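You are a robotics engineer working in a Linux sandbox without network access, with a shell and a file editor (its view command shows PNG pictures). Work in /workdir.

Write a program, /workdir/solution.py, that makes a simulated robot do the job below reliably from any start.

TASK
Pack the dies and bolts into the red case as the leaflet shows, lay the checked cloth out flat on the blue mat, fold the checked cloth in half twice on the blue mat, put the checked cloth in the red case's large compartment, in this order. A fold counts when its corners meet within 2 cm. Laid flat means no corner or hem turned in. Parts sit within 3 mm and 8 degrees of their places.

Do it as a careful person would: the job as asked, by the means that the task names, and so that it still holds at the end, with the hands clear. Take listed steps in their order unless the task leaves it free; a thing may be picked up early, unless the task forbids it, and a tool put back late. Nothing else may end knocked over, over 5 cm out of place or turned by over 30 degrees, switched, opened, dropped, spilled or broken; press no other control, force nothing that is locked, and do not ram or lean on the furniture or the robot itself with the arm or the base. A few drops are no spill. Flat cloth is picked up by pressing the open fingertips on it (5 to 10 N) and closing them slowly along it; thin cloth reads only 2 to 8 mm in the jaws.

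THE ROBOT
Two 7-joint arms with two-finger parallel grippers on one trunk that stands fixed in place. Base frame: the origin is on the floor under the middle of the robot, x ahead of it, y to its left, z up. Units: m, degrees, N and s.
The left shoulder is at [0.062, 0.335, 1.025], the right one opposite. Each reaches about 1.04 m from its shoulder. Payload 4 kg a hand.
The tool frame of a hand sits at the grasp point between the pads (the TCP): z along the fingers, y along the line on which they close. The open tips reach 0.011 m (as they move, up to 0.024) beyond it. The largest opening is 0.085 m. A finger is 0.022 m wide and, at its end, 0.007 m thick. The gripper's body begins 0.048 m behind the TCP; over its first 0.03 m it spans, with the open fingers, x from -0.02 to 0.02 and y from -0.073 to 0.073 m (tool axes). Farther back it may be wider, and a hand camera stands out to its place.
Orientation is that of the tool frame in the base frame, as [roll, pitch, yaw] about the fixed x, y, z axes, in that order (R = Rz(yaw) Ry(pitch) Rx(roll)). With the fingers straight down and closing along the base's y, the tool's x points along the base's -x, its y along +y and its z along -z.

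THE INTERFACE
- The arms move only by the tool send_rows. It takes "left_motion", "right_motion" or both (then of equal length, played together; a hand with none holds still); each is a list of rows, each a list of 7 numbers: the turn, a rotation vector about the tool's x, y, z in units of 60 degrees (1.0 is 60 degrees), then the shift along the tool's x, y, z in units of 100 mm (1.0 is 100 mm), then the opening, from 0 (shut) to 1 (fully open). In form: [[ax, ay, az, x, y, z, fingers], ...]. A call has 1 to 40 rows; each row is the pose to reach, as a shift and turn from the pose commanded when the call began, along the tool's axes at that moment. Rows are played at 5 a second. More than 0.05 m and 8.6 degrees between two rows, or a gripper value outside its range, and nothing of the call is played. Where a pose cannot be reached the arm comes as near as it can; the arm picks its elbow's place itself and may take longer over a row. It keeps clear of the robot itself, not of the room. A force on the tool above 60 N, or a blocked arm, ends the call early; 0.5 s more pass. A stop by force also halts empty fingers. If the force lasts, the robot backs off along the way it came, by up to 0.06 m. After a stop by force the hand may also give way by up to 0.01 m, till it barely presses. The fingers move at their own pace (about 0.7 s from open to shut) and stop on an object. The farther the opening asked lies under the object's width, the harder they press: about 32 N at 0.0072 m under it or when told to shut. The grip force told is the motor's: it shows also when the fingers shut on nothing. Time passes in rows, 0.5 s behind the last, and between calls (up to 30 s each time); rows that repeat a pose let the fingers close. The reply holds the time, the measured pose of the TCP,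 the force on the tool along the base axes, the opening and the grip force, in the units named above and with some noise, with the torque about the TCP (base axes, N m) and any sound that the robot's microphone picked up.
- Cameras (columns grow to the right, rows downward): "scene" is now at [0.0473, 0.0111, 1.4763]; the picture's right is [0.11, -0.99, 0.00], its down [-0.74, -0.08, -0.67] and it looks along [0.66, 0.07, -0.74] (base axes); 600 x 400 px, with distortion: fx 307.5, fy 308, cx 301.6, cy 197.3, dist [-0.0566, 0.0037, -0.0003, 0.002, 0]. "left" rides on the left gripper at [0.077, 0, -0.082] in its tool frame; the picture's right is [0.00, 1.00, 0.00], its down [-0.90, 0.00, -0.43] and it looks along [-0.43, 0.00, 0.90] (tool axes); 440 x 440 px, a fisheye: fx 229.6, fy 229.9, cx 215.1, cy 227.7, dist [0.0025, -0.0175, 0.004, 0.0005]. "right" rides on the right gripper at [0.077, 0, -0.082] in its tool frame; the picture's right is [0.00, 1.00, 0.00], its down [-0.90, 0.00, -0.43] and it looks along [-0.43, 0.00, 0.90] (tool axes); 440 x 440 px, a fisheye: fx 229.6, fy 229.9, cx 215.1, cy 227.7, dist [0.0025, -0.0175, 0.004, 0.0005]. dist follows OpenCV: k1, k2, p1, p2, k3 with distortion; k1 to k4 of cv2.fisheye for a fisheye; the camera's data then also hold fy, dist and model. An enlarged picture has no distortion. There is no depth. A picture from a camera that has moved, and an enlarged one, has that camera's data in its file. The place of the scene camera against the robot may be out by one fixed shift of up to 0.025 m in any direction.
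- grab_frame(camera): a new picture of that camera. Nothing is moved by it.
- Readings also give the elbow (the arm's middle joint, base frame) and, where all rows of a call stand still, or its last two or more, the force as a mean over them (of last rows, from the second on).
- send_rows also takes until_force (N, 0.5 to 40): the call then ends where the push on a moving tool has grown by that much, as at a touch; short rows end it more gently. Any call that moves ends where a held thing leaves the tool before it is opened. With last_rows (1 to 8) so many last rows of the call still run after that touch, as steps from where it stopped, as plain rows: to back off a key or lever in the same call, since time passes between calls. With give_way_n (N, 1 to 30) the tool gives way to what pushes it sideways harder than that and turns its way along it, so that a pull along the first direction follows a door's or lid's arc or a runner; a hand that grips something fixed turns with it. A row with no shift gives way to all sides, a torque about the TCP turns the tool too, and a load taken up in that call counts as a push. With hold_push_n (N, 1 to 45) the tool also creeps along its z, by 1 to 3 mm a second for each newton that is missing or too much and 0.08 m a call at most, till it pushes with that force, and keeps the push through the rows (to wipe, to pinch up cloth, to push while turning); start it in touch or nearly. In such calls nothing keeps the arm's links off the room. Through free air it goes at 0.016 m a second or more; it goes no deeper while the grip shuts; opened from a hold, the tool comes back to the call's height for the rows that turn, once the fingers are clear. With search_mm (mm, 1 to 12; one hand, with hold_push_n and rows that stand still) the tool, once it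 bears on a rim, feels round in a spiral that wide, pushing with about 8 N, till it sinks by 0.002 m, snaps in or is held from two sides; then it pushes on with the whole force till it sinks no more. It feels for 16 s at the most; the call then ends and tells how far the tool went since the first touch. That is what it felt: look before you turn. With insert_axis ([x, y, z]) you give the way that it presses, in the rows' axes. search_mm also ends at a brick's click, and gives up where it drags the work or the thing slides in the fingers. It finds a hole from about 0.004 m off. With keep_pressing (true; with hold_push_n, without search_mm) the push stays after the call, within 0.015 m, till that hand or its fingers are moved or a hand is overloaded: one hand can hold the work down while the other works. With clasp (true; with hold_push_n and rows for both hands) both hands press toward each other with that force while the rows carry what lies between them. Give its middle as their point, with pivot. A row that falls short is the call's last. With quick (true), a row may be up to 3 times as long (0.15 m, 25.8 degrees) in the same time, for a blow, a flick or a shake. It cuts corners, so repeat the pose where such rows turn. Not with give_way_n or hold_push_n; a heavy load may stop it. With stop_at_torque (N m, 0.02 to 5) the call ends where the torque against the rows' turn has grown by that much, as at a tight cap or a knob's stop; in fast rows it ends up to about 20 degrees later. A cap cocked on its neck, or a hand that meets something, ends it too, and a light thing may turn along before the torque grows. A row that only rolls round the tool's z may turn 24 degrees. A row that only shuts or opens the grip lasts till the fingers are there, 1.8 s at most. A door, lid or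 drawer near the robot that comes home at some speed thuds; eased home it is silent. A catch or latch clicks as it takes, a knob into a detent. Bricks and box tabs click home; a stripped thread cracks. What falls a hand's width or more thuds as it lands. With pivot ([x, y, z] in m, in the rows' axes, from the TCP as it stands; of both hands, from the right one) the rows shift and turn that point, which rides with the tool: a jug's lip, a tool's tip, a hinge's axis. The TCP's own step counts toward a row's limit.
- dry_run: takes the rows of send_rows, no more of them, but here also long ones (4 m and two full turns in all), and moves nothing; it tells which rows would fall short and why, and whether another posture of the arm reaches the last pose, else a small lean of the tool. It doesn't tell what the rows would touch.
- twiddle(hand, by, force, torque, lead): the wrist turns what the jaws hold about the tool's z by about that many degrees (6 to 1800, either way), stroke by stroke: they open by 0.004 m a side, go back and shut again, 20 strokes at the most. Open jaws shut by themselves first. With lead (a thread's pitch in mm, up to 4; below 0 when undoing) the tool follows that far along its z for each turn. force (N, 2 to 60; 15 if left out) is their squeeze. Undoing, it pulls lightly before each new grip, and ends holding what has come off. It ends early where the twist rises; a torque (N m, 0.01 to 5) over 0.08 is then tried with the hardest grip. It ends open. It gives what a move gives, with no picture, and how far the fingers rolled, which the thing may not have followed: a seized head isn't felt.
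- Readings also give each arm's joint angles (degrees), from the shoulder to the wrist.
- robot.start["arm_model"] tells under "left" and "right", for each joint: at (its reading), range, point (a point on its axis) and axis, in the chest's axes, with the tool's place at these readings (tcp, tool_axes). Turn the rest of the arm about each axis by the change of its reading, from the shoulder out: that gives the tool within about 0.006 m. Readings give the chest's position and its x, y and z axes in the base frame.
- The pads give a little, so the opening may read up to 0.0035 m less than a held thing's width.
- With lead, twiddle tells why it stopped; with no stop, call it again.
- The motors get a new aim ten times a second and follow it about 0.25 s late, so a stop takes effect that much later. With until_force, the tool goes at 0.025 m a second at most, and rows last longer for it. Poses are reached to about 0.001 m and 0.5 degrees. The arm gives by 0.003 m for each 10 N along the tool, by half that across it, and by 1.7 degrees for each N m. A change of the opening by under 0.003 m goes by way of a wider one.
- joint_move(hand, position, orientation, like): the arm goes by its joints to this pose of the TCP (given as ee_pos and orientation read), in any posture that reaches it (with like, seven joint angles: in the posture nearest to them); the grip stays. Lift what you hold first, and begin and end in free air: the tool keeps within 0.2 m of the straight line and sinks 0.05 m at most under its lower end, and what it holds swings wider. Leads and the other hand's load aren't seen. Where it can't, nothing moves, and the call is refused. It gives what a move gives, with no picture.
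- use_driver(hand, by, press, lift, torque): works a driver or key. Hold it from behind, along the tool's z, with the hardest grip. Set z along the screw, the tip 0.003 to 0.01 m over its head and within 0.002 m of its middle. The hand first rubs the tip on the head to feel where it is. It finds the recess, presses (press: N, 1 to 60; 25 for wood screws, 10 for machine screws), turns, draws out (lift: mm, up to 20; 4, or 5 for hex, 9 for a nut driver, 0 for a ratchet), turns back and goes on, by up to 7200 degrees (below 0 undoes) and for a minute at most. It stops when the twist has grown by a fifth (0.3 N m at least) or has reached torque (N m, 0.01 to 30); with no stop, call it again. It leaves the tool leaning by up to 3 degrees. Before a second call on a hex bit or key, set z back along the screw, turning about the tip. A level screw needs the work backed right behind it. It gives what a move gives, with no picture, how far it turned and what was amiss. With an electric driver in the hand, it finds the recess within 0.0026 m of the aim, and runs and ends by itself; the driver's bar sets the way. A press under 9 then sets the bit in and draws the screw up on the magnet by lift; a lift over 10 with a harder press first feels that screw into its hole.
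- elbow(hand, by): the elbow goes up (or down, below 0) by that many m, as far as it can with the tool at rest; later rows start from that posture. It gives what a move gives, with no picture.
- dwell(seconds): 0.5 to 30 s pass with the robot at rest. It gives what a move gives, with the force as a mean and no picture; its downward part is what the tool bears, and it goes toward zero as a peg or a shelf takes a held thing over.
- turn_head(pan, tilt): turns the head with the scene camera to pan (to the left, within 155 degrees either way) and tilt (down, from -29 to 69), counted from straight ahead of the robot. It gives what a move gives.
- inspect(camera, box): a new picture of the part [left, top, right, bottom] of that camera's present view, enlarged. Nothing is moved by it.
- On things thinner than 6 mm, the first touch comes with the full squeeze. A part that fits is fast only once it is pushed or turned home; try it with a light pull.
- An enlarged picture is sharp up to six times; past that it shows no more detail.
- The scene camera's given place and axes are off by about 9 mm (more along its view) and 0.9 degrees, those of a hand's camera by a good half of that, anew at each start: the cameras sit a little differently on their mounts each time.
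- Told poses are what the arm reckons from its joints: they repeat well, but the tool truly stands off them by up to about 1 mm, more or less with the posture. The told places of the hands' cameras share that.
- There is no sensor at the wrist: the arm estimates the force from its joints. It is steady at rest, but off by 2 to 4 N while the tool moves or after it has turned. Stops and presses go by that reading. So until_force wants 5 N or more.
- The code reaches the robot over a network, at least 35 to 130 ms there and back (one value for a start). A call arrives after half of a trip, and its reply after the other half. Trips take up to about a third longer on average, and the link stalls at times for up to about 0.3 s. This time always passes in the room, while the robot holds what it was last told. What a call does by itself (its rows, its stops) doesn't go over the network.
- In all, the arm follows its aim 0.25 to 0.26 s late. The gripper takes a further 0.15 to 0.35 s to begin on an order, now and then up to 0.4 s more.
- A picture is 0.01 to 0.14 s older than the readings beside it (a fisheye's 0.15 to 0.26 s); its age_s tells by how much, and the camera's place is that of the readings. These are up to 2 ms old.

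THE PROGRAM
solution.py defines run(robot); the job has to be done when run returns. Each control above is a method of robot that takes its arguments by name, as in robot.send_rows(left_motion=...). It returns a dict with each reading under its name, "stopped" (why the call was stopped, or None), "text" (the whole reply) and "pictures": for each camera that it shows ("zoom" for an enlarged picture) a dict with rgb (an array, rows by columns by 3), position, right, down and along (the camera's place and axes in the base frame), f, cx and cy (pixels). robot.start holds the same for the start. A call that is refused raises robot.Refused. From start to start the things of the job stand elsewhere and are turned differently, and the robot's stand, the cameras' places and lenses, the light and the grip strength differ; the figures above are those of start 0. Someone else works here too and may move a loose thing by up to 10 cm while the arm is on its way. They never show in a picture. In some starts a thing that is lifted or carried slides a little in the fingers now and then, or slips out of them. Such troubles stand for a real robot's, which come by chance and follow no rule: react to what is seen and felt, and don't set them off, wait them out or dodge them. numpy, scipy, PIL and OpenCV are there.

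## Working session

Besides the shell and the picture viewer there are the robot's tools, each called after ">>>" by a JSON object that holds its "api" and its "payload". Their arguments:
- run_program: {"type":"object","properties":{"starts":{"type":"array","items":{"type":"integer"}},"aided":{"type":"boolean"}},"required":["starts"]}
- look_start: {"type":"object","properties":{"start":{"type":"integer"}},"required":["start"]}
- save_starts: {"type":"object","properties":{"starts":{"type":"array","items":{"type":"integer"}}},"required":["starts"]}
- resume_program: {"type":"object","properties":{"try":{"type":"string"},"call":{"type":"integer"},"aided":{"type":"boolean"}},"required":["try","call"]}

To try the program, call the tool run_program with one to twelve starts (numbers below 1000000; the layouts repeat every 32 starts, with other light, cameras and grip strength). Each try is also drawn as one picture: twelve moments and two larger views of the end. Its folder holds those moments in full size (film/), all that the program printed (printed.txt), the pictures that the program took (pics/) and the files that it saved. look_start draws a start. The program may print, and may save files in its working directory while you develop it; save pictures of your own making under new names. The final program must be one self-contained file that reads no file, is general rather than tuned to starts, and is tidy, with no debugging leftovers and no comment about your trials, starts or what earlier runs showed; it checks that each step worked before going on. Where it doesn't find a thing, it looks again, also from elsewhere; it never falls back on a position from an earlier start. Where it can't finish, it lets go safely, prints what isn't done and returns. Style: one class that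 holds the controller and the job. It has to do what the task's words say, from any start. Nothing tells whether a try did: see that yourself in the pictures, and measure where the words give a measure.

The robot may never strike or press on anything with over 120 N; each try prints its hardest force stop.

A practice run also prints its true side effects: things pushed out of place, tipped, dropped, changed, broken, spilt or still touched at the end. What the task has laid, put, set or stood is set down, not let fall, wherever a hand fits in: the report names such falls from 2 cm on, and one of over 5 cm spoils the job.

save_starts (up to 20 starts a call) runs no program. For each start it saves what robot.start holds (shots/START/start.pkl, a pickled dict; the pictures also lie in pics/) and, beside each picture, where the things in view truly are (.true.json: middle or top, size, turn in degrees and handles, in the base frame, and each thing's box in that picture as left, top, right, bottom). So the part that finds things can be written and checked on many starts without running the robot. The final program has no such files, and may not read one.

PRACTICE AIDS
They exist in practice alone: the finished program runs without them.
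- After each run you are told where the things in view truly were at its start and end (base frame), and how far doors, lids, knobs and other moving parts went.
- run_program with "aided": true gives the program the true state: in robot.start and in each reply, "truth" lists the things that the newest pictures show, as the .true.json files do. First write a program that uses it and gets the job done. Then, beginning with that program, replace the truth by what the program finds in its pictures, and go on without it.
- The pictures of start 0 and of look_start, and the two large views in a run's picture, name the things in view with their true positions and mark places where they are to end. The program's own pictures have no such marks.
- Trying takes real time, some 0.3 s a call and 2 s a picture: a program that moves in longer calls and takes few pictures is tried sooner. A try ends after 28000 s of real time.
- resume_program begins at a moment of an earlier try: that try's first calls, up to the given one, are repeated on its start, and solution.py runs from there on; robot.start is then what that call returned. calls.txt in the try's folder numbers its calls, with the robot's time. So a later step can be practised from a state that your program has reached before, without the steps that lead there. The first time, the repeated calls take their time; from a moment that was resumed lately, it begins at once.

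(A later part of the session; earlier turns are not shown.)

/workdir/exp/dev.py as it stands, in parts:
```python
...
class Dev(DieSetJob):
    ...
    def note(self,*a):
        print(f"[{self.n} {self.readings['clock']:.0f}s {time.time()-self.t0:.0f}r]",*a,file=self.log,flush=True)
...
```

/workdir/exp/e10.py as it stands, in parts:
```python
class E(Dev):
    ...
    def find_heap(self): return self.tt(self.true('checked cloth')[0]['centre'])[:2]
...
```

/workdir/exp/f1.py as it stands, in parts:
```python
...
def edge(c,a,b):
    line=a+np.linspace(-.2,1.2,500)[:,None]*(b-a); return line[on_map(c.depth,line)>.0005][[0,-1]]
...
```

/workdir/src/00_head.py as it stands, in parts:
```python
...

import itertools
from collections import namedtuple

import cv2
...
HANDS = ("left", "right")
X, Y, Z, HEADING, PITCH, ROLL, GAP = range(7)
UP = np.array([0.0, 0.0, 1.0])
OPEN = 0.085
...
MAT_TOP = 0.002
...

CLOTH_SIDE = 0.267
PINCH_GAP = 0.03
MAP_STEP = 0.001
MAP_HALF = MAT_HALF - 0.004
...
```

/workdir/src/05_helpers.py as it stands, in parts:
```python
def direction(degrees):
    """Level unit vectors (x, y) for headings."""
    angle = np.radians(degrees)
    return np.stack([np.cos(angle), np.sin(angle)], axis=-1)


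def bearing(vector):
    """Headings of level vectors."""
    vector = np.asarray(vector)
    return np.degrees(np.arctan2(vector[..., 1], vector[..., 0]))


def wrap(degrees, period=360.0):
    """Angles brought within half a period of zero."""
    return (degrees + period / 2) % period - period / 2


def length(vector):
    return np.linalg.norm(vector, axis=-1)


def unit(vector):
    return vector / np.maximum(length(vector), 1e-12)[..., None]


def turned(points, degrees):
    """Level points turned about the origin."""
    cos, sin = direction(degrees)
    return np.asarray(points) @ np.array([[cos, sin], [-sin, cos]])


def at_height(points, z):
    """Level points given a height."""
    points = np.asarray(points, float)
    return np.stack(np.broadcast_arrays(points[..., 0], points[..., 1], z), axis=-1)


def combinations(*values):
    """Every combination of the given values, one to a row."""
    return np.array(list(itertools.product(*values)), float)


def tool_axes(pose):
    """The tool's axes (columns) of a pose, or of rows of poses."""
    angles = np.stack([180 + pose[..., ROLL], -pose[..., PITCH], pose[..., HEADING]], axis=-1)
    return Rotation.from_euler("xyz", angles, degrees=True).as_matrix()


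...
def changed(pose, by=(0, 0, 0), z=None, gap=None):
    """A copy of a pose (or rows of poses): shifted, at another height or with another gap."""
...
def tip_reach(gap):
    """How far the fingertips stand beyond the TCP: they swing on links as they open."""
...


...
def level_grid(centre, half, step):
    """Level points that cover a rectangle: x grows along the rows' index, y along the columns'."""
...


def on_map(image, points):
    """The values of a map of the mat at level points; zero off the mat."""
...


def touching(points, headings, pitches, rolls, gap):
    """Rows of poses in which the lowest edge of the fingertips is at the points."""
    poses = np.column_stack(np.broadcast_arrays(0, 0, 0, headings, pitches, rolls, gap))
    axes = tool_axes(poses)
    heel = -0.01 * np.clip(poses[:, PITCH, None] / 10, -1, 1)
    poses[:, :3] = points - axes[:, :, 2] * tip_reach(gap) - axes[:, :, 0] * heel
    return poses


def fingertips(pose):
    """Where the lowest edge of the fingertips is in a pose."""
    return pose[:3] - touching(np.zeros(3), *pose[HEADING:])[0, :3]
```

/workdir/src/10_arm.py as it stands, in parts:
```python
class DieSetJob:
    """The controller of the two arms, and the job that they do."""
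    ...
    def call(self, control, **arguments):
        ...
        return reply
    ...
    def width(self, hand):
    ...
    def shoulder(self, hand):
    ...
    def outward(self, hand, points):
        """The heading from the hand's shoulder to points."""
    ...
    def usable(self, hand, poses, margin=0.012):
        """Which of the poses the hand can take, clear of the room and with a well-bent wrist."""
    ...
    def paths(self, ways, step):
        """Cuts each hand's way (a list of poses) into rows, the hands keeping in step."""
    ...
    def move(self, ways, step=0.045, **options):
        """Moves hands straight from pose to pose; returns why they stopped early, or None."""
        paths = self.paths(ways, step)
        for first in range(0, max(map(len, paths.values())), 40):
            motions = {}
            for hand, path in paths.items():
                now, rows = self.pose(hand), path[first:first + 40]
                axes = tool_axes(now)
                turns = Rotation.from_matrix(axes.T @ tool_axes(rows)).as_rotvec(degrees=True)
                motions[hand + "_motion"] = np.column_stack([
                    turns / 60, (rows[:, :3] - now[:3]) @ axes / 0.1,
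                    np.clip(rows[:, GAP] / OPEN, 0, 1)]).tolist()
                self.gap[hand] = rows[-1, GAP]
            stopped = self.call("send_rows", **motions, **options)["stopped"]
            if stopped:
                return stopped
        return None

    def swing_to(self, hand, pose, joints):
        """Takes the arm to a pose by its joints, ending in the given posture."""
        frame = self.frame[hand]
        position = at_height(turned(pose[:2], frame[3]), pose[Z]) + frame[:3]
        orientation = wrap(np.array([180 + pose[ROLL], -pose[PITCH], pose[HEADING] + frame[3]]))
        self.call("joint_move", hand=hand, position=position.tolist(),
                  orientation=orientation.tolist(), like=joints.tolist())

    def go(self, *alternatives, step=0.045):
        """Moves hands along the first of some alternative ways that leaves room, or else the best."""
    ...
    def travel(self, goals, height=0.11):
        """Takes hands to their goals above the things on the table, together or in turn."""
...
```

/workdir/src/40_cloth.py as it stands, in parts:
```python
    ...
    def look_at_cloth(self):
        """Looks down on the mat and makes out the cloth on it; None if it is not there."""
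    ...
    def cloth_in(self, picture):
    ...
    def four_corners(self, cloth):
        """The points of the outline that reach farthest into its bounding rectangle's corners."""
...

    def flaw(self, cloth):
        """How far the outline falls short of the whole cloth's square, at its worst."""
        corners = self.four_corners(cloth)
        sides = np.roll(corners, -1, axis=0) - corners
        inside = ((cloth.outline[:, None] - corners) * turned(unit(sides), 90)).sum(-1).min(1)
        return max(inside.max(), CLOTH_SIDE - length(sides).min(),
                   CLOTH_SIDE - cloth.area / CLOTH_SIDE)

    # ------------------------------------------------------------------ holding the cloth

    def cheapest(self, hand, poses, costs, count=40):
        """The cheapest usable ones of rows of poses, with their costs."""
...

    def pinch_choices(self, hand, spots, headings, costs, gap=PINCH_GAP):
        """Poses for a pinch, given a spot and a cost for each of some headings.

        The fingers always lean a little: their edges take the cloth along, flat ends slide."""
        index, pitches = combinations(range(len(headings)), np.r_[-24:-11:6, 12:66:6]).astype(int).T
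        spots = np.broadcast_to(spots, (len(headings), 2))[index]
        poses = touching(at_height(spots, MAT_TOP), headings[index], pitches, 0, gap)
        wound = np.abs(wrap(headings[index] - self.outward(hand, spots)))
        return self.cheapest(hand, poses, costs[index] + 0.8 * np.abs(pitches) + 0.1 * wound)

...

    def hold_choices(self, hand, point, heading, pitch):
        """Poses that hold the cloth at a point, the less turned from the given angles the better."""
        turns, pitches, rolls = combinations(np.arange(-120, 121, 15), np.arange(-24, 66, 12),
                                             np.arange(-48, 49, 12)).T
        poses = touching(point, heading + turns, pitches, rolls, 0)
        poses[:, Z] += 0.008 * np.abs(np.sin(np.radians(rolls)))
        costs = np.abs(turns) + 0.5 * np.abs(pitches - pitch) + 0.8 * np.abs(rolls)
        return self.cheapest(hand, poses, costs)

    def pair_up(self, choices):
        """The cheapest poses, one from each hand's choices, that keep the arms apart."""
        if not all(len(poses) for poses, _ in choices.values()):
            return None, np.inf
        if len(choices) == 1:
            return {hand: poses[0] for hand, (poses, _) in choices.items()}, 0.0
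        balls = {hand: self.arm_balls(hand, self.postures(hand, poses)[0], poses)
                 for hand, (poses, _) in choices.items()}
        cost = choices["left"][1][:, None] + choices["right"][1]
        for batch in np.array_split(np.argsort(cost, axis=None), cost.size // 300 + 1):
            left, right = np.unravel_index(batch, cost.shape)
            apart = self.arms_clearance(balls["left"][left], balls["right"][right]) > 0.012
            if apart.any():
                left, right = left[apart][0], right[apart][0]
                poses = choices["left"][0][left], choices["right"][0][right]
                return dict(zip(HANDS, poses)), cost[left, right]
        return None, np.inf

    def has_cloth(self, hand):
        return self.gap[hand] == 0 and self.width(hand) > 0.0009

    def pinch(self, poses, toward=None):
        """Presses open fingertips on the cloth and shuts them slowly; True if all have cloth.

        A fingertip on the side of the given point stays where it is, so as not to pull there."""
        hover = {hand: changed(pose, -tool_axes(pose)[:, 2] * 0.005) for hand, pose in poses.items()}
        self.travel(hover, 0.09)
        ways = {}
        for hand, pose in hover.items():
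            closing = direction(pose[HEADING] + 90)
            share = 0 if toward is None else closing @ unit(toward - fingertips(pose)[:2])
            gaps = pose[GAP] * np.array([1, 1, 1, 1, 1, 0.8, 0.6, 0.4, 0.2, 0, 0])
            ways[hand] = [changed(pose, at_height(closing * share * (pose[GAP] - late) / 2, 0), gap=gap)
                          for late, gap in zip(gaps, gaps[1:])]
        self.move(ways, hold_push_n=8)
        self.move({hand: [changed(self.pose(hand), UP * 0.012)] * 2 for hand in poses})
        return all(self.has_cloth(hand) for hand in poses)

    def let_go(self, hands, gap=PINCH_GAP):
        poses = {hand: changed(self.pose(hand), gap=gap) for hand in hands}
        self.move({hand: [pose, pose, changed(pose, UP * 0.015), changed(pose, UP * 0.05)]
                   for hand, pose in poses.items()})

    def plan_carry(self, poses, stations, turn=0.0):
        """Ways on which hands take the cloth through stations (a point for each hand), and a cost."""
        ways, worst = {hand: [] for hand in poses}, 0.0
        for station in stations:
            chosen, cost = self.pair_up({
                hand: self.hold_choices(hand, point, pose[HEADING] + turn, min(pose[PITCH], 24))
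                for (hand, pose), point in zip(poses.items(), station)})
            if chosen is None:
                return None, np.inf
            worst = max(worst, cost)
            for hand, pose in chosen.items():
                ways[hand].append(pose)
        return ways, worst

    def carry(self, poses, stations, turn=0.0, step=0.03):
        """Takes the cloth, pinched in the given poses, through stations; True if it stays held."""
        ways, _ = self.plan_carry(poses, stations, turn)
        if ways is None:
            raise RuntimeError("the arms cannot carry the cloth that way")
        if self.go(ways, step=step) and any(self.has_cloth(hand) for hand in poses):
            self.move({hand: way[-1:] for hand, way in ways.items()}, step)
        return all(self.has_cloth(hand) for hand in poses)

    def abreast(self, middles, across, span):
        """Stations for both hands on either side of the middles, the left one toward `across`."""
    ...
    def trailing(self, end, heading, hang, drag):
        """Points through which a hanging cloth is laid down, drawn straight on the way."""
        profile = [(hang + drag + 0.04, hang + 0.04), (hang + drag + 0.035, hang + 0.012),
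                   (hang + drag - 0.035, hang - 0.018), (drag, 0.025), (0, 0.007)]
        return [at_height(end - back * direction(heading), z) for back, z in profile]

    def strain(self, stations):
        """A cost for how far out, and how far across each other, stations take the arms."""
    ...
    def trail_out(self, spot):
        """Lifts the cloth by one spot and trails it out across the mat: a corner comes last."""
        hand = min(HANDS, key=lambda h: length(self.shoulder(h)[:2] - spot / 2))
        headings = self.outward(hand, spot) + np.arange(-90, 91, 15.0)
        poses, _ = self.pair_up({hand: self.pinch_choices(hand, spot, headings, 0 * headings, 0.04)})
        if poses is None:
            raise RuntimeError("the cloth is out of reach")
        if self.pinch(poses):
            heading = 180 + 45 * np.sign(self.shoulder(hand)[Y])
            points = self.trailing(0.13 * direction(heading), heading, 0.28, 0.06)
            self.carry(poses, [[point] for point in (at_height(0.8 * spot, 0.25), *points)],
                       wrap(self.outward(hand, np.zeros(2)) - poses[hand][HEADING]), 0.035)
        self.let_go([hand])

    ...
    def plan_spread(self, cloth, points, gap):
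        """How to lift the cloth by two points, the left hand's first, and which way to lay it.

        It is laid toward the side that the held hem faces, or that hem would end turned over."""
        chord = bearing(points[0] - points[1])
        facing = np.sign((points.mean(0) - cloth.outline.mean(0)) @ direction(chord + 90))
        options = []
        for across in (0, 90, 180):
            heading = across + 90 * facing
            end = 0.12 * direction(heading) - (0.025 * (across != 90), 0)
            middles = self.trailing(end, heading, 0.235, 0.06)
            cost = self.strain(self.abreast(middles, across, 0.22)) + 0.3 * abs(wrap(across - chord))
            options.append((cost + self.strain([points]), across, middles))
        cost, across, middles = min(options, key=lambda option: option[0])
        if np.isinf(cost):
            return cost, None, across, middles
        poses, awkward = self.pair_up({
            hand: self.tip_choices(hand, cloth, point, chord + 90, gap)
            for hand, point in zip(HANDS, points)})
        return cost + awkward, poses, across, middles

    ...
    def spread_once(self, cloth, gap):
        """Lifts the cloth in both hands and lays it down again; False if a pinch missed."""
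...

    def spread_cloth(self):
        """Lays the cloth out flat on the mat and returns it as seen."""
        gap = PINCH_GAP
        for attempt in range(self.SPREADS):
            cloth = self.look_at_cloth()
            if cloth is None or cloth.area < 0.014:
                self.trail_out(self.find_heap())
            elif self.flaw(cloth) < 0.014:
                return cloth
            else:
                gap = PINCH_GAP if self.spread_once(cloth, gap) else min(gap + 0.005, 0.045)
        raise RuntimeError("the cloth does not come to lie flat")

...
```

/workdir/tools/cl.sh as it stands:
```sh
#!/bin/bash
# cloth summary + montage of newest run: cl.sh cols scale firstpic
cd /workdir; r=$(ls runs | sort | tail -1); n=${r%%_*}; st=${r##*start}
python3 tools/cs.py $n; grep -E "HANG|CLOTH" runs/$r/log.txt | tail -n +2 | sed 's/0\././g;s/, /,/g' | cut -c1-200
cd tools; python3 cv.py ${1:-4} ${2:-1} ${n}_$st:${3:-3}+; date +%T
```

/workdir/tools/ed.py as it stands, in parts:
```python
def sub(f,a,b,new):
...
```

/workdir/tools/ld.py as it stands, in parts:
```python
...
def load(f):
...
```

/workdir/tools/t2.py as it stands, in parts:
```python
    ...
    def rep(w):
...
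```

>>> {"api": "resume_program", "payload": {"try": "020_start11", "call": 87, "aided": true}}

```text
start 11: the program ran to its end; ended at 294 s after 15 calls; force stops 0; side effects: none; picture: runs/027_start11/film.png
truly, at the start (base frame, m): small socket die middle [0.759, 0.432, 0.751], turned 167.0 degrees; small spigot die middle [0.715, 0.318, 0.751], turned -101.0 degrees; medium socket die middle [0.543, 0.463, 0.752], turned 179.0 degrees; medium spigot die middle [0.541, 0.344, 0.752], turned -79.0 degrees; large socket die middle [0.539, 0.271, 0.753], turned -141.0 degrees; large spigot die middle [0.64, 0.285, 0.753], turned 165.0 degrees; die bolt middle [0.626, 0.083, 0.763], turned -18.0 degrees; die bolt middle [0.594, 0.374, 0.761], turned 136.0 degrees; checked cloth middle [0.849, 0.332, 0.757], its own corners [[0.819, 0.419, 0.747], [0.884, 0.385, 0.744], [0.815, 0.215, 0.743], [0.767, 0.356, 0.741]], 25% lying open; blue mat top [0.697, 0.06, 0.742], turned -90.0 degrees; red case's large compartment top [0.629, -0.245, 0.744], turned -90.0 degrees
truly, at the end (base frame, m): small socket die middle [0.759, 0.432, 0.751], turned 167.0 degrees; small spigot die middle [0.715, 0.318, 0.751], turned -101.0 degrees; medium socket die middle [0.543, 0.463, 0.752], turned 179.0 degrees; medium spigot die middle [0.541, 0.344, 0.752], turned -79.0 degrees; large socket die middle [0.539, 0.271, 0.753], turned -141.0 degrees; large spigot die middle [0.64, 0.285, 0.753], turned 165.0 degrees; die bolt middle [0.572, 0.249, 0.761], turned 1.0 degrees; die bolt middle [0.594, 0.374, 0.761], turned 136.0 degrees; checked cloth middle [0.634, 0.059, 0.746], its own corners [[0.565, 0.115, 0.743], [0.566, 0.112, 0.743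], [0.573, 0.118, 0.758], [0.577, 0.12, 0.759]], 26% lying open; blue mat top [0.697, 0.06, 0.742], turned -90.0 degrees; red case's large compartment top [0.629, -0.245, 0.744], turned -90.0 degrees; red die case middle [0.692, -0.245, 0.752], turned -90.0 degrees
```

```bash
cd /workdir; tools/cl.sh 2 1.1; grep -E "PAGE|reach" runs/027*/log.txt | cut -c1-300
```

```text
027_start11 |#2 0.51 f138 w2.4 w6.4/2.4 s113 |#15 0.26 f201 [15 294s 162r
[11 283s 102r] HANG [.0016,.0024] [[-.128,-.012,.04],[-.12,-.01,.042],[-.121,.019,.045],[-.118,.021,.043]]
[12 288s 141r] HANG [.0016,.0024] [[-.135,.061,.005],[-.132,.058,.005],[-.126,.066,.02],[-.123,.067,.02]]
[15 294s 162r] CLOTH .0177 [[-.134,.057,.005],[-.133,.054,.005],[-.126,.06,.02],[-.122,.062,.021]] (.26,.759)
04:47:12
```

View /workdir/view/a.png

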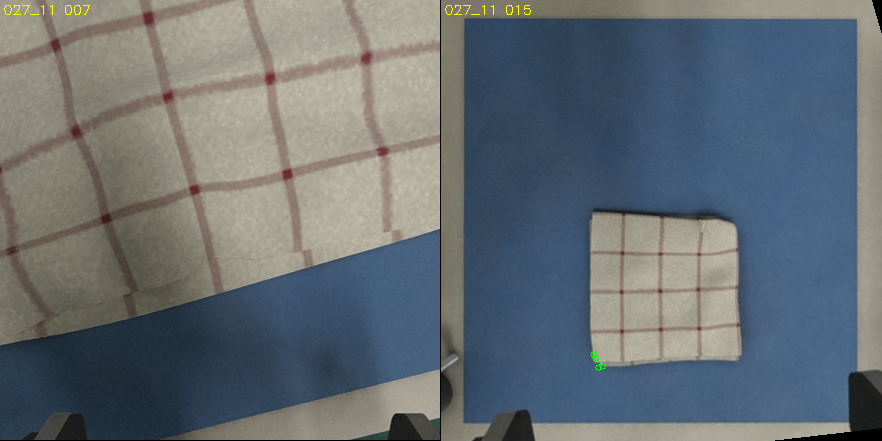

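```bash
cd /workdir && cat > /tmp/e.py <<'E'
import sys; sys.path.insert(0,'tools')
from ed import *
sub('src/05_helpers.py','def touching(','def fingertips(','''def touching(points, headings, pitches, rolls, gap):
    """Rows of poses with the fingertips' middle over the points, their lowest edge at that height."""
    poses = np.column_stack(np.broadcast_arrays(0, 0, 0, headings, pitches, rolls, gap)).astype(float)
    axes = tool_axes(poses)
    poses[:, :3] = points - axes[:, :, 2] * tip_reach(gap)
    poses[:, Z] += np.abs(axes[:, 2, :2]) @ (0.01, gap / 2 + 0.007)
    return poses


''')
rep('src/05_helpers.py','"""Where the lowest edge of the fingertips is in a pose."""','"""The point under the fingertips\' middle, at the height of their lowest edge."""')
f='src/40_cloth.py'
sub(f,'    def flaw(','    # ------------------------------------------------------------------ holding','''    def flaw(self, cloth, size):
        """How far the outline strays from a rectangle of the given size, in and out together."""
        def beyond(place):
            past = np.abs(turned(cloth.outline - place[:2], -place[2])) - np.divide(size, 2)
            return length(np.maximum(past, 0)) + np.minimum(past.max(1), 0)

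        centre, _, angle = cv2.minAreaRect(cloth.outline.astype(np.float32))
        place = least_squares(beyond, [*centre, wrap(angle, 90)], x_scale=(1, 1, 500)).x
        corners = place[:2] + turned(combinations((-0.5, 0.5), (-0.5, 0.5)) * size, place[2])
        blunt = length(corners[:, None] - cloth.outline).min(1).max() / np.sqrt(2)
        return max(beyond(place).max(), 0) + max(-beyond(place).min(), blunt)

    def middle_lines(self, cloth):
        """The two lines that halve the cloth: from its left to its right edge, and near to far."""
        corners = self.four_corners(cloth)
        middles = (corners + np.roll(corners, -1, axis=0)) / 2
        lines = [first + np.linspace(-0.2, 1.2, 500)[:, None] * (last - first)
                 for first, last in (middles[::2], middles[1::2])]
        return [line[on_map(cloth.depth, line) > 0.0005][[0, -1]] for line in lines]

''')
sub(f,'    def pinch_choices(','    def hold_choices(','''    def touch_choices(self, hand, spots, headings, costs, gap, pitches=LEANS):
        """Poses with the fingertips on the mat, given a spot and a cost for each of some headings."""
        index, pitches = combinations(range(len(headings)), pitches).astype(int).T
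        spots = np.broadcast_to(spots, (len(headings), 2))[index]
        headings, costs = np.array(headings)[index], np.broadcast_to(costs, len(headings))[index]
        poses = touching(at_height(spots, MAT_TOP), headings, pitches, 0, gap)
        wound = np.abs(wrap(headings - self.outward(hand, spots)))
        return self.cheapest(hand, poses, costs + 0.8 * np.abs(pitches) + 0.1 * wound)

    def spot_choices(self, hand, spot, gap, pitches=LEANS):
        """Poses with the fingertips on one spot of the mat, turned any way."""
        headings = self.outward(hand, spot) + np.arange(-90, 91, 15.0)
        return self.touch_choices(hand, spot, headings, 0, gap, pitches)

    def tip_choices(self, hand, cloth, point, heading, gap):
        """Poses for a pinch as near to a point as leaves both fingertips well on the cloth."""
        headings = heading + np.arange(-180, 180, 15.0)
        near = level_grid(point, 0.06, 0.002).reshape(-1, 2)
        ahead, aside = direction(headings)[:, None], direction(headings + 90)[:, None]
        depth = np.min([on_map(cloth.depth, near + side * offset) for side in (1, -1)
                        for offset in (aside * (gap / 2 + 0.004), ahead * 0.015)], axis=0)
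        off = length(near - point) + 10 * np.maximum(gap / 4 - depth, 0)
        costs = 0.8 * np.abs(wrap(headings - heading, 180)) + 1000 * off.min(1)
        return self.touch_choices(hand, near[off.argmin(1)], headings, costs, gap)

''')
rep(f,'''        if len(choices) == 1:
            return {hand: poses[0] for hand, (poses, _) in choices.items()}, 0.0
''','')
rep(f,'    def has_cloth(','''    def handiest(self, choices):
        """Of both hands' choices the cheapest pose, by its hand."""
        hands = [hand for hand in HANDS if len(choices[hand][0])]
        if not hands:
            raise RuntimeError("the cloth is out of reach")
        hand = min(hands, key=lambda hand: choices[hand][1][0])
        return {hand: choices[hand][0][0]}

    def has_cloth(''')
sub(f,'    def pinch(self','        ways = {}\n        for hand, pose in hover','''    def hover_over(self, poses):
        """Takes hands to just above the poses, an idle hand out of the way; returns where they are."""
        hover = {hand: changed(pose, -tool_axes(pose)[:, 2] * 0.005) for hand, pose in poses.items()}
        self.travel({**self.rest, **hover}, 0.09)
        return hover

    def pinch(self, poses, toward=None):
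        """Presses open fingertips on the cloth and shuts them slowly; True if all have cloth.

        A fingertip on the side of the given point stays where it is, so as not to pull there."""
        hover = self.hover_over(poses)
''')
sub(f,'    def let_go(','    def plan_carry(','''    def stroke(self, poses, shifts, force):
        """Presses fingertips on the cloth and slides each by its shift."""
        hover = self.hover_over(poses)
        self.move({hand: [pose] * 4 + [changed(pose, at_height(shift, 0))]
                   for (hand, pose), shift in zip(hover.items(), shifts)}, 0.007, hold_push_n=force)
        self.move({hand: [changed(self.pose(hand), UP * 0.04)] for hand in poses})

    def let_go(self, hands, gap=PINCH_GAP, sweep=(0, 0)):
        """Opens the hands by a gap and lifts them; a sweep on the way lays the pinched ridge over."""
        sweep = at_height(sweep, 0)
        poses = {hand: changed(self.pose(hand), sweep / 6, gap=min(self.width(hand) + gap, OPEN))
                 for hand in hands}
        self.move({hand: [pose] * 3 + [changed(pose, sweep + UP * z) for z in (0.002, 0.04)]
                   for hand, pose in poses.items()}, 0.013)

''')
rep(f,'''        if self.go(ways, step=step) and any(self.has_cloth(hand) for hand in poses):
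            self.move({hand: way[-1:] for hand, way in ways.items()}, step)
''','''        self.go(ways, step=step)
''')
rep(f,'"""Points through which a hanging cloth is laid down, drawn straight on the way."""','''"""Points through which a hanging cloth is laid down, drawn straight on the way.

        Its lower edge comes down on a shallow slope, so that it trails and does not tuck under."""''')
sub(f,'        headings = self.outward(hand, spot) + np.arange(-90, 91, 15.0)\n        poses, _','        if self.pinch(poses):','''        poses = self.handiest({hand: self.spot_choices(hand, spot, 0.04) for hand in HANDS})
        hand, = poses
''')
rep(f,'''        hand = min(HANDS, key=lambda h: length(self.shoulder(h)[:2] - spot / 2))
''','')
rep(f,'''            end = 0.12 * direction(heading) - (0.025 * (across != 90), 0)
            middles = self.trailing(end, heading, 0.235, 0.06)''','''            middles = self.trailing(CLOTH_PLACE + 0.125 * direction(heading), heading, 0.24, 0.035)''')
sub(f,'    def spread_cloth(',None,'''    def smooth(self, cloth):
        """Draws the cloth a little way across the mat by two corners: its wrinkles sink flat."""
        corners = self.four_corners(cloth)
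        middle = corners.mean(0)
        hems = np.stack([corners, np.roll(corners, -1, axis=0)], axis=1)
        hem = hems[np.argmax((hems.mean(1) - middle) @ (CLOTH_PLACE - middle))]
        ahead = unit(hem.mean(0) - middle)
        way = ahead * np.clip((CLOTH_PLACE - middle) @ ahead + 0.012, 0.02, 0.04)
        plans = [(*self.pair_up({hand: self.spot_choices(hand, spot, 0.002)
                                 for hand, spot in zip(HANDS, spots)}), spots)
                 for spots in (middle + 0.84 * (ends - middle) for ends in (hem, hem[::-1]))]
        poses, _, spots = min(plans, key=lambda plan: plan[1])
        if poses:
            self.stroke(poses, way + 0.007 * unit(spots - spots.mean(0)), 6)

    def spread_cloth(self):
        """Lays the cloth out flat on the mat and returns it as seen."""
        gap, flaws = PINCH_GAP, []
        for _ in range(30):
            cloth = self.look_at_cloth()
            if cloth is None or cloth.area < 0.014:
                self.trail_out(self.find_heap())
                continue
            flaws.append(self.flaw(cloth, (CLOTH_SIDE, CLOTH_SIDE)))
            if flaws[-1] < 0.011:
                return cloth
            if cloth.area > 0.88 * CLOTH_SIDE ** 2 and (len(flaws) < 2 or flaws[-1] < 0.8 * flaws[-2]):
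                self.smooth(cloth)
            else:
                gap = PINCH_GAP if self.spread_once(cloth, gap) else min(gap + 0.005, 0.045)
                flaws.clear()
        raise RuntimeError("the cloth does not come to lie flat")

    # ------------------------------------------------------------------ folding and stowing

    def crease_choices(self, hand, end, inward, at_open_edge):
        """Poses for a pinch across a crease, near one end.

        Where two layers lie open, the fingers' lowest edge has to be on the very rim."""
        spot = end + 0.014 * direction(inward)
        if not at_open_edge:
            return self.touch_choices(hand, spot, (inward, inward + 180), (0, 10), PINCH_GAP)
        return self.touch_choices(hand, spot, (inward,), 0, PINCH_GAP, range(30, 55, 6))

    def plan_fold(self, ends, heading, open_end):
        """How the left and the right hand take the ends of a crease and lay it toward a heading."""
        chord = bearing(ends[0] - ends[1])
        turn = wrap(heading + 90 - chord, 180) if heading else wrap(90 - chord)
        end = FOLDED_PLACE + (CLOTH_SIDE / 4 - 0.015) * direction(heading)
        stations = self.abreast(self.trailing(end, heading, CLOTH_SIDE / 2 - 0.013, 0.03),
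                                chord + turn, length(ends[0] - ends[1]) - 0.03)
        if abs(turn) > 120 or np.isinf(self.strain([at_height(ends, 0), *stations])):
            return np.inf, None, stations, turn
        poses, cost = self.pair_up({
            hand: self.crease_choices(hand, end, inward, np.array_equal(end, open_end))
            for hand, end, inward in zip(HANDS, ends, (chord + 180, chord))})
        if poses:
            cost += 0.3 * abs(turn) + self.plan_carry(poses, stations, turn)[1]
        return cost, poses, stations, turn

    def fold(self, creases, heading, open_end=None):
        """Lifts the cloth at both ends of the handiest crease, so that its halves hang side by
        side, and lays it down with the crease toward the heading.  Returns it as seen then."""
        plans = [self.plan_fold(ends, heading, open_end)
                 for crease in creases for ends in (crease, crease[::-1])]
        cost, poses, stations, turn = min(plans, key=lambda plan: plan[0])
        if np.isinf(cost):
            raise RuntimeError("the arms cannot reach the crease")
        self.note("FOLD", cost, turn, [fingertips(p)[:2] for p in poses.values()], [p[3:5] for p in poses.values()])
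        sweep = np.zeros(2)
        if self.pinch(poses):
            left, right = (fingertips(pose) for pose in poses.values())
            for share in np.linspace(0, 1, int(abs(turn) / 25) + 2)[:-1]:
                middle = (left + right) / 2 * (1 - share) + np.mean(stations[0], axis=0) * share
                self.carry(poses, self.abreast([at_height(middle, 0.16)], bearing(left - right) + share * turn,
                                               length(left - right) - 0.002), share * turn, 0.022)
            self.carry(poses, stations, turn, 0.025)
            sweep = 0.022 * direction(heading)
        self.let_go(HANDS, 0.013, sweep)
        return self.look_at_cloth()

    def bare_lower_layer(self, edge, inward):
        """Slides the upper layer back from the open edge, so that a pinch there takes the lower."""
        poses = self.handiest({hand: self.touch_choices(hand, edge + 0.026 * direction(inward),
                                                        (inward,), 0, 0.002, range(10, 50, 6))
                               for hand in HANDS})
        self.stroke({hand: changed(pose, UP * 0.003) for hand, pose in poses.items()},
                    [0.02 * direction(inward)], 3)

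    def pat(self, spot, height):
        """Presses the stacked corners down: they tend to stand up."""
        poses = self.handiest({hand: self.spot_choices(hand, spot, 0.004, range(0, 50, 6))
                               for hand in HANDS})
        self.stroke({hand: changed(pose, UP * height) for hand, pose in poses.items()}, [(0, 0.001)], 3)

    def is_folded(self, cloth, size):
        return cloth is not None and self.flaw(cloth, np.multiply(size, CLOTH_SIDE)) < 0.013

    def fold_twice(self, cloth):
        """Folds the flat cloth in half twice; returns it as seen, or None where a fold went wrong."""
        for _ in range(3):
            if cloth and cloth.area > 0.9 * CLOTH_SIDE ** 2:
                cloth = self.fold(self.middle_lines(cloth), 0)
        if not self.is_folded(cloth, (0.5, 1)):
            return None
        for _ in range(3):
            if cloth and cloth.area > 0.44 * CLOTH_SIDE ** 2:
                crease = self.middle_lines(cloth)[1]
                self.bare_lower_layer(crease[0], bearing(crease[1] - crease[0]))
                cloth = self.fold([crease], -90, crease[0])
        if not self.is_folded(cloth, (0.5, 0.5)):
            return None
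        corners = self.four_corners(cloth)
        self.pat(corners[1] + 0.01 * unit(corners[3] - corners[1]), 0.005)
        return cloth

    def scoop_choices(self, hand, spot, heading, end):
        """Poses with one fingertip on the folded cloth and the other on the mat before its crease."""
        pitches = np.arange(10, 56, 5)
        pitches = pitches[self.usable(hand, touching(end, 0, pitches, 0, 0))]
        poses = touching(at_height(spot, MAT_TOP), heading, pitches, 5, SCOOP_GAP)
        return self.cheapest(hand, poses, pitches) if len(poses) else (poses, pitches)

    def stow_cloth(self, cloth):
        """Takes the folded cloth by its crease and draws it over the case's wall into the compartment."""
        middle = self.in_case(COMPARTMENT)
        for _ in range(4):
            trailing, crease = self.middle_lines(cloth)[0]
            spot = crease + (SCOOP_GAP / 2 - 0.008) * unit(trailing - crease)
            points = [at_height(self.in_case(COMPARTMENT + (0, ahead)), z) for ahead, z in (
                (0.165, 0.025), (0.115, 0.05), (0.025, 0.05), (-0.025, 0.035), (-0.04, 0.014))]
            poses = self.handiest({
                hand: self.scoop_choices(hand, spot, bearing(crease - trailing) + 90, points[-1])
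                for hand in HANDS})
            (hand, pose), = poses.items()
            if self.pinch(poses, trailing):
                self.go({hand: touching(points, self.case[2], pose[PITCH], np.zeros(5), 0)}, step=0.025)
                self.let_go([hand], 0.014, 0.018 * direction(self.case[2] - 90))
                break
            self.let_go([hand])
            cloth = self.look_at_cloth()
        self.pat(middle + (-0.058, 0.062), 0.008)
''')
rep('src/00_head.py','PINCH_GAP = 0.03\n','''CLOTH_PLACE = np.array([-0.015, 0.0])
FOLDED_PLACE = np.array([-0.068, 0.0])
PINCH_GAP = 0.03
SCOOP_GAP = 0.052
# Fingers on cloth always lean a little: their edges take it along, where flat ends would slide.
LEANS = (-24, -18, -12, *range(12, 66, 6))
''')
rep('src/00_head.py','CLOTH_SIDE = 0.267','COMPARTMENT = np.array([-0.063, 0.0])\n\nCLOTH_SIDE = 0.265')
sub('src/10_arm.py','        paths = self.paths(ways, step)\n        for first','    def swing_to','''        paths, done = self.paths(ways, step), 0
        while done < max(map(len, paths.values())):
            motions = {}
            for hand, path in paths.items():
                now, rows = self.pose(hand), path[done:done + 40]
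                axes = tool_axes(now)
                turns = Rotation.from_matrix(axes.T @ tool_axes(rows)).as_rotvec(degrees=True)
                motions[hand + "_motion"] = np.column_stack([
                    turns / 60, (rows[:, :3] - now[:3]) @ axes / 0.1,
                    np.clip(rows[:, GAP] / OPEN, 0, 1)]).tolist()
                self.gap[hand] = rows[-1, GAP]
            stopped = self.call("send_rows", **motions, **options)["stopped"]
            # Whoever carries a thing checks the grip afterwards; the move itself is seen through.
            emptied = re.search(r"row (\\d+).*left the tool", stopped or "")
            if stopped and not emptied:
                return stopped
            done += max(int(emptied[1]) - 1, 0) if emptied else 40
        return None

''')
rep('src/00_head.py','import itertools\n','import itertools\nimport re\n')
E
python3 /tmp/e.py && python3 tools/build.py && cd tools && cat > /tmp/t.py <<'E'
from ld import *
DieSetJob.is_corner=lambda *a:False
for r,i,sz in (('018',11,(1,1)),('018',16,(1,1)),('018',21,(1,1)),('016',20,(1,1)),('016',38,(1,1)),('020',10,(.5,1)),('019',11,(.5,1)),('016',47,(.5,1)),('017',50,(.5,1)),('027',15,(.5,.5)),('020',24,(.5,.5)),('021',17,(.5,.5)),('023',12,(.5,.5)),('013',8,(.5,.5))):
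    s,p=load(glob.glob(f'/workdir/runs/{r}*/p{i:03d}.pkl')[0]); c=s.cloth_in(p); print(r,i,round(s.flaw(c,np.multiply(sz,CLOTH_SIDE))*1000,1),round(c.area/CLOTH_SIDE**2,3))
E
PYTHONPATH=. python3 /tmp/t.py; cat fake.py t2.py
```

```text
"""kinematics-only stand-in for the robot, to check plans offline"""
from common import *
from core import *
import time
np.set_printoptions(precision=4,suppress=True,linewidth=200)
class Fake:
    class Refused(Exception): pass
    def __init__(s,n):
        s.start=start(n); s.k=DieSetJob(s); s.r=dict(s.start); s.n=n
        m=[t for t in truth(n) if t['name']=='blue mat'][0]
        s.true=np.array([*m['top'][:2],.74,m['yaw']+90])
        for f in s.k.frame.values(): f[:]=s.true
        s.k.table_ends=[-9,.443]; s.k.readings=s.r; s.worst=1;s.worst2=1; s.t=0; s.swings=0; s.short=0
    def setq(s,h,q,gap=None):
        k=s.k;_,_,p,A=k.chain(h,q[None]);T=Rotation.from_euler('z',s.true[3],degrees=True).as_matrix()
        s.r[h+'_joint angles']=q.tolist();s.r[h+'_ee_pos']=(T@p[0]+s.true[:3]).tolist();s.r[h+'_orientation']=Rotation.from_matrix(T@A[0]).as_euler('xyz',degrees=True).tolist()
        if gap is not None:k.gap[h]=gap;s.r[h+'_gripper_width']=max(gap,.002)
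        b=k.arm_balls(h,q[None],k.pose(h)[None]);o=k.other(h)
        s.worst=min(s.worst,k.room_clearance(b)[0]);s.worst2=min(s.worst2,k.arms_clearance(b,k.arm_balls(o,k.joints(o)[None],k.pose(o)[None]))[0])
    def joint_move(s,hand,position,orientation,like):
        s.t+=np.abs(s.k.joints(hand)-like).max()/20+.8;s.swings+=1
        for q in np.linspace(s.k.joints(hand),like,20): s.setq(hand,q)
        return dict(s.r,stopped=None)
    def send_rows(s,left_motion=None,right_motion=None,**kw):
        M={h:np.array(m) for h,m in(('left',left_motion),('right',right_motion)) if m}
        P={h:s.k.pose(h) for h in M};s.t+=.6
        for h,m in M.items():
            mm=np.vstack([np.zeros(7),m]);R=Rotation.from_rotvec(mm[:,:3]*60,degrees=True)
            lim=3 if kw.get('quick') else 1
            assert length(np.diff(mm[:,3:6],axis=0)).max()<=.5*lim and np.degrees((R[:-1].inv()*R[1:]).magnitude()).max()<=8.6*lim
        for i in range(len(next(iter(M.values())))):
            dt=.2
            for h,m in M.items():
                A=tool_axes(P[h]);e=Rotation.from_matrix(A@Rotation.from_rotvec(m[i,:3]*60,degrees=True).as_matrix()).as_euler('xyz',degrees=True)
                q,ok=s.k.follow(h,s.k.joints(h)[None],np.array([[*(P[h][:3]+A@m[i,3:6]*.1),e[2],-e[1],e[0]-180,0]]),5)
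                s.short+=not ok[0]
                dt=max(dt,np.abs(q[0]-s.k.joints(h)).max()/35);s.setq(h,q[0],m[i,6]*OPEN)
            s.t+=dt
        return dict(s.r,stopped=None)
    def grab_frame(s,camera): return dict(pictures=s.start['pictures'])
if __name__=='__main__':
  for n in range(32):
    f=Fake(n);j=DieSetJob(f);t=time.time()
    P=list(j.first_pictures.values());ok=j.find_mat(P);j.find_table_ends(P);e=j.frame['left']-f.true;ends=np.array(j.table_ends)
    def cal(h,v): j.frame[h]=f.true.copy()
    j.calibrate=cal;ft=j.find_table_ends;j.find_table_ends=lambda p:ft(p) if len(p)==3 else 0
    vp=j.viewpoint
    def vv(*a):
        p=vp(*a)
        if n in(0,1,3):print('   ',a[0],p)
        return p
    j.viewpoint=vv
    j.find_workplace()
    print(n,ok,e,ends,'room %.3f arms %.3f t %.0f swings %d short %d cpu %.1f'%(f.worst,f.worst2,f.t,f.swings,f.short,time.time()-t),[j.rest[h][[0,1,3]] for h in HANDS] if n in(0,1,3,5,24) else '')
from t1 import *
import sys,traceback
def synth(j,poly):
    def col(p,pts):
        im=np.zeros(pts.shape[:2]+(3,),np.uint8);im[:]=(70,110,160)
        cv2.fillPoly(im,[(((np.array(poly)+MAP_HALF)/MAP_STEP)[:,::-1]).round().astype(np.int32)],(200,190,160));return im.astype(np.float32)
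    j.colours=col; j.is_corner=lambda c,t:bool(abs(t.angle-90)<15)
    return j.cloth_in(None)
def rect(x0,x1,y0,y1): return [(x0,y0),(x1,y0),(x1,y1),(x0,y1)]
if __name__=='__main__':
 for n in map(int,sys.argv[1:]):
    f,j=ready(n);t=time.time();print('=====',n); j.note=lambda *a:print('   ',*[np.round(x,2).tolist() if not isinstance(x,str) else x for x in a])
    def rep(w):
        global t
        j.travel({j.near_hand: j.viewpoint(j.near_hand, np.zeros(2), 0.17, 0.36,-j.outward(j.near_hand,np.zeros(2))), j.far_hand: j.rest[j.far_hand]})
        print(w,'room %.3f arms %.3f t %.0f swings %d short %d cpu %.1f'%(f.worst,f.worst2,f.t,f.swings,f.short,time.time()-t));t=time.time();f.worst=f.worst2=1;f.t=f.swings=f.short=0
    j.draw_taut=lambda a:0
    rep('start')
    for w,fn in (('trail',lambda:j.trail_out(np.array([.15,.28]))),
      ('spread1',lambda:j.spread_once(synth(j,[(-.15,-.13),(0.02,-.1),(.05,.01),(-.02,.05),(-.15,-.04)]),.03)),
      ('spread2',lambda:j.spread_once(synth(j,rect(-.16,.1,-.13,.13)),.03)),
      ('fold1',lambda:j.fold(j.creases_of(synth(j,rect(-.16,.1,-.13,.13))),np.array([-.06,0]),(0,180),.03)),
      ('fold2',lambda:j.fold(j.creases_of(synth(j,rect(-.125,.005,-.13,.13)))[1:],np.array([-.06,-.05]),(-90,),.04))):
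        try: fn()
        except RuntimeError as e: print('!!',e)
        rep(w)Traceback (most recent call last):
  File "/tmp/t.py", line 1, in <module>
    from ld import *
  File "/workdir/tools/ld.py", line 2, in <module>
    from core import *
  File "/workdir/tools/core.py", line 13, in <module>
    import cv2
ModuleNotFoundError: No module named 'cv2'
```

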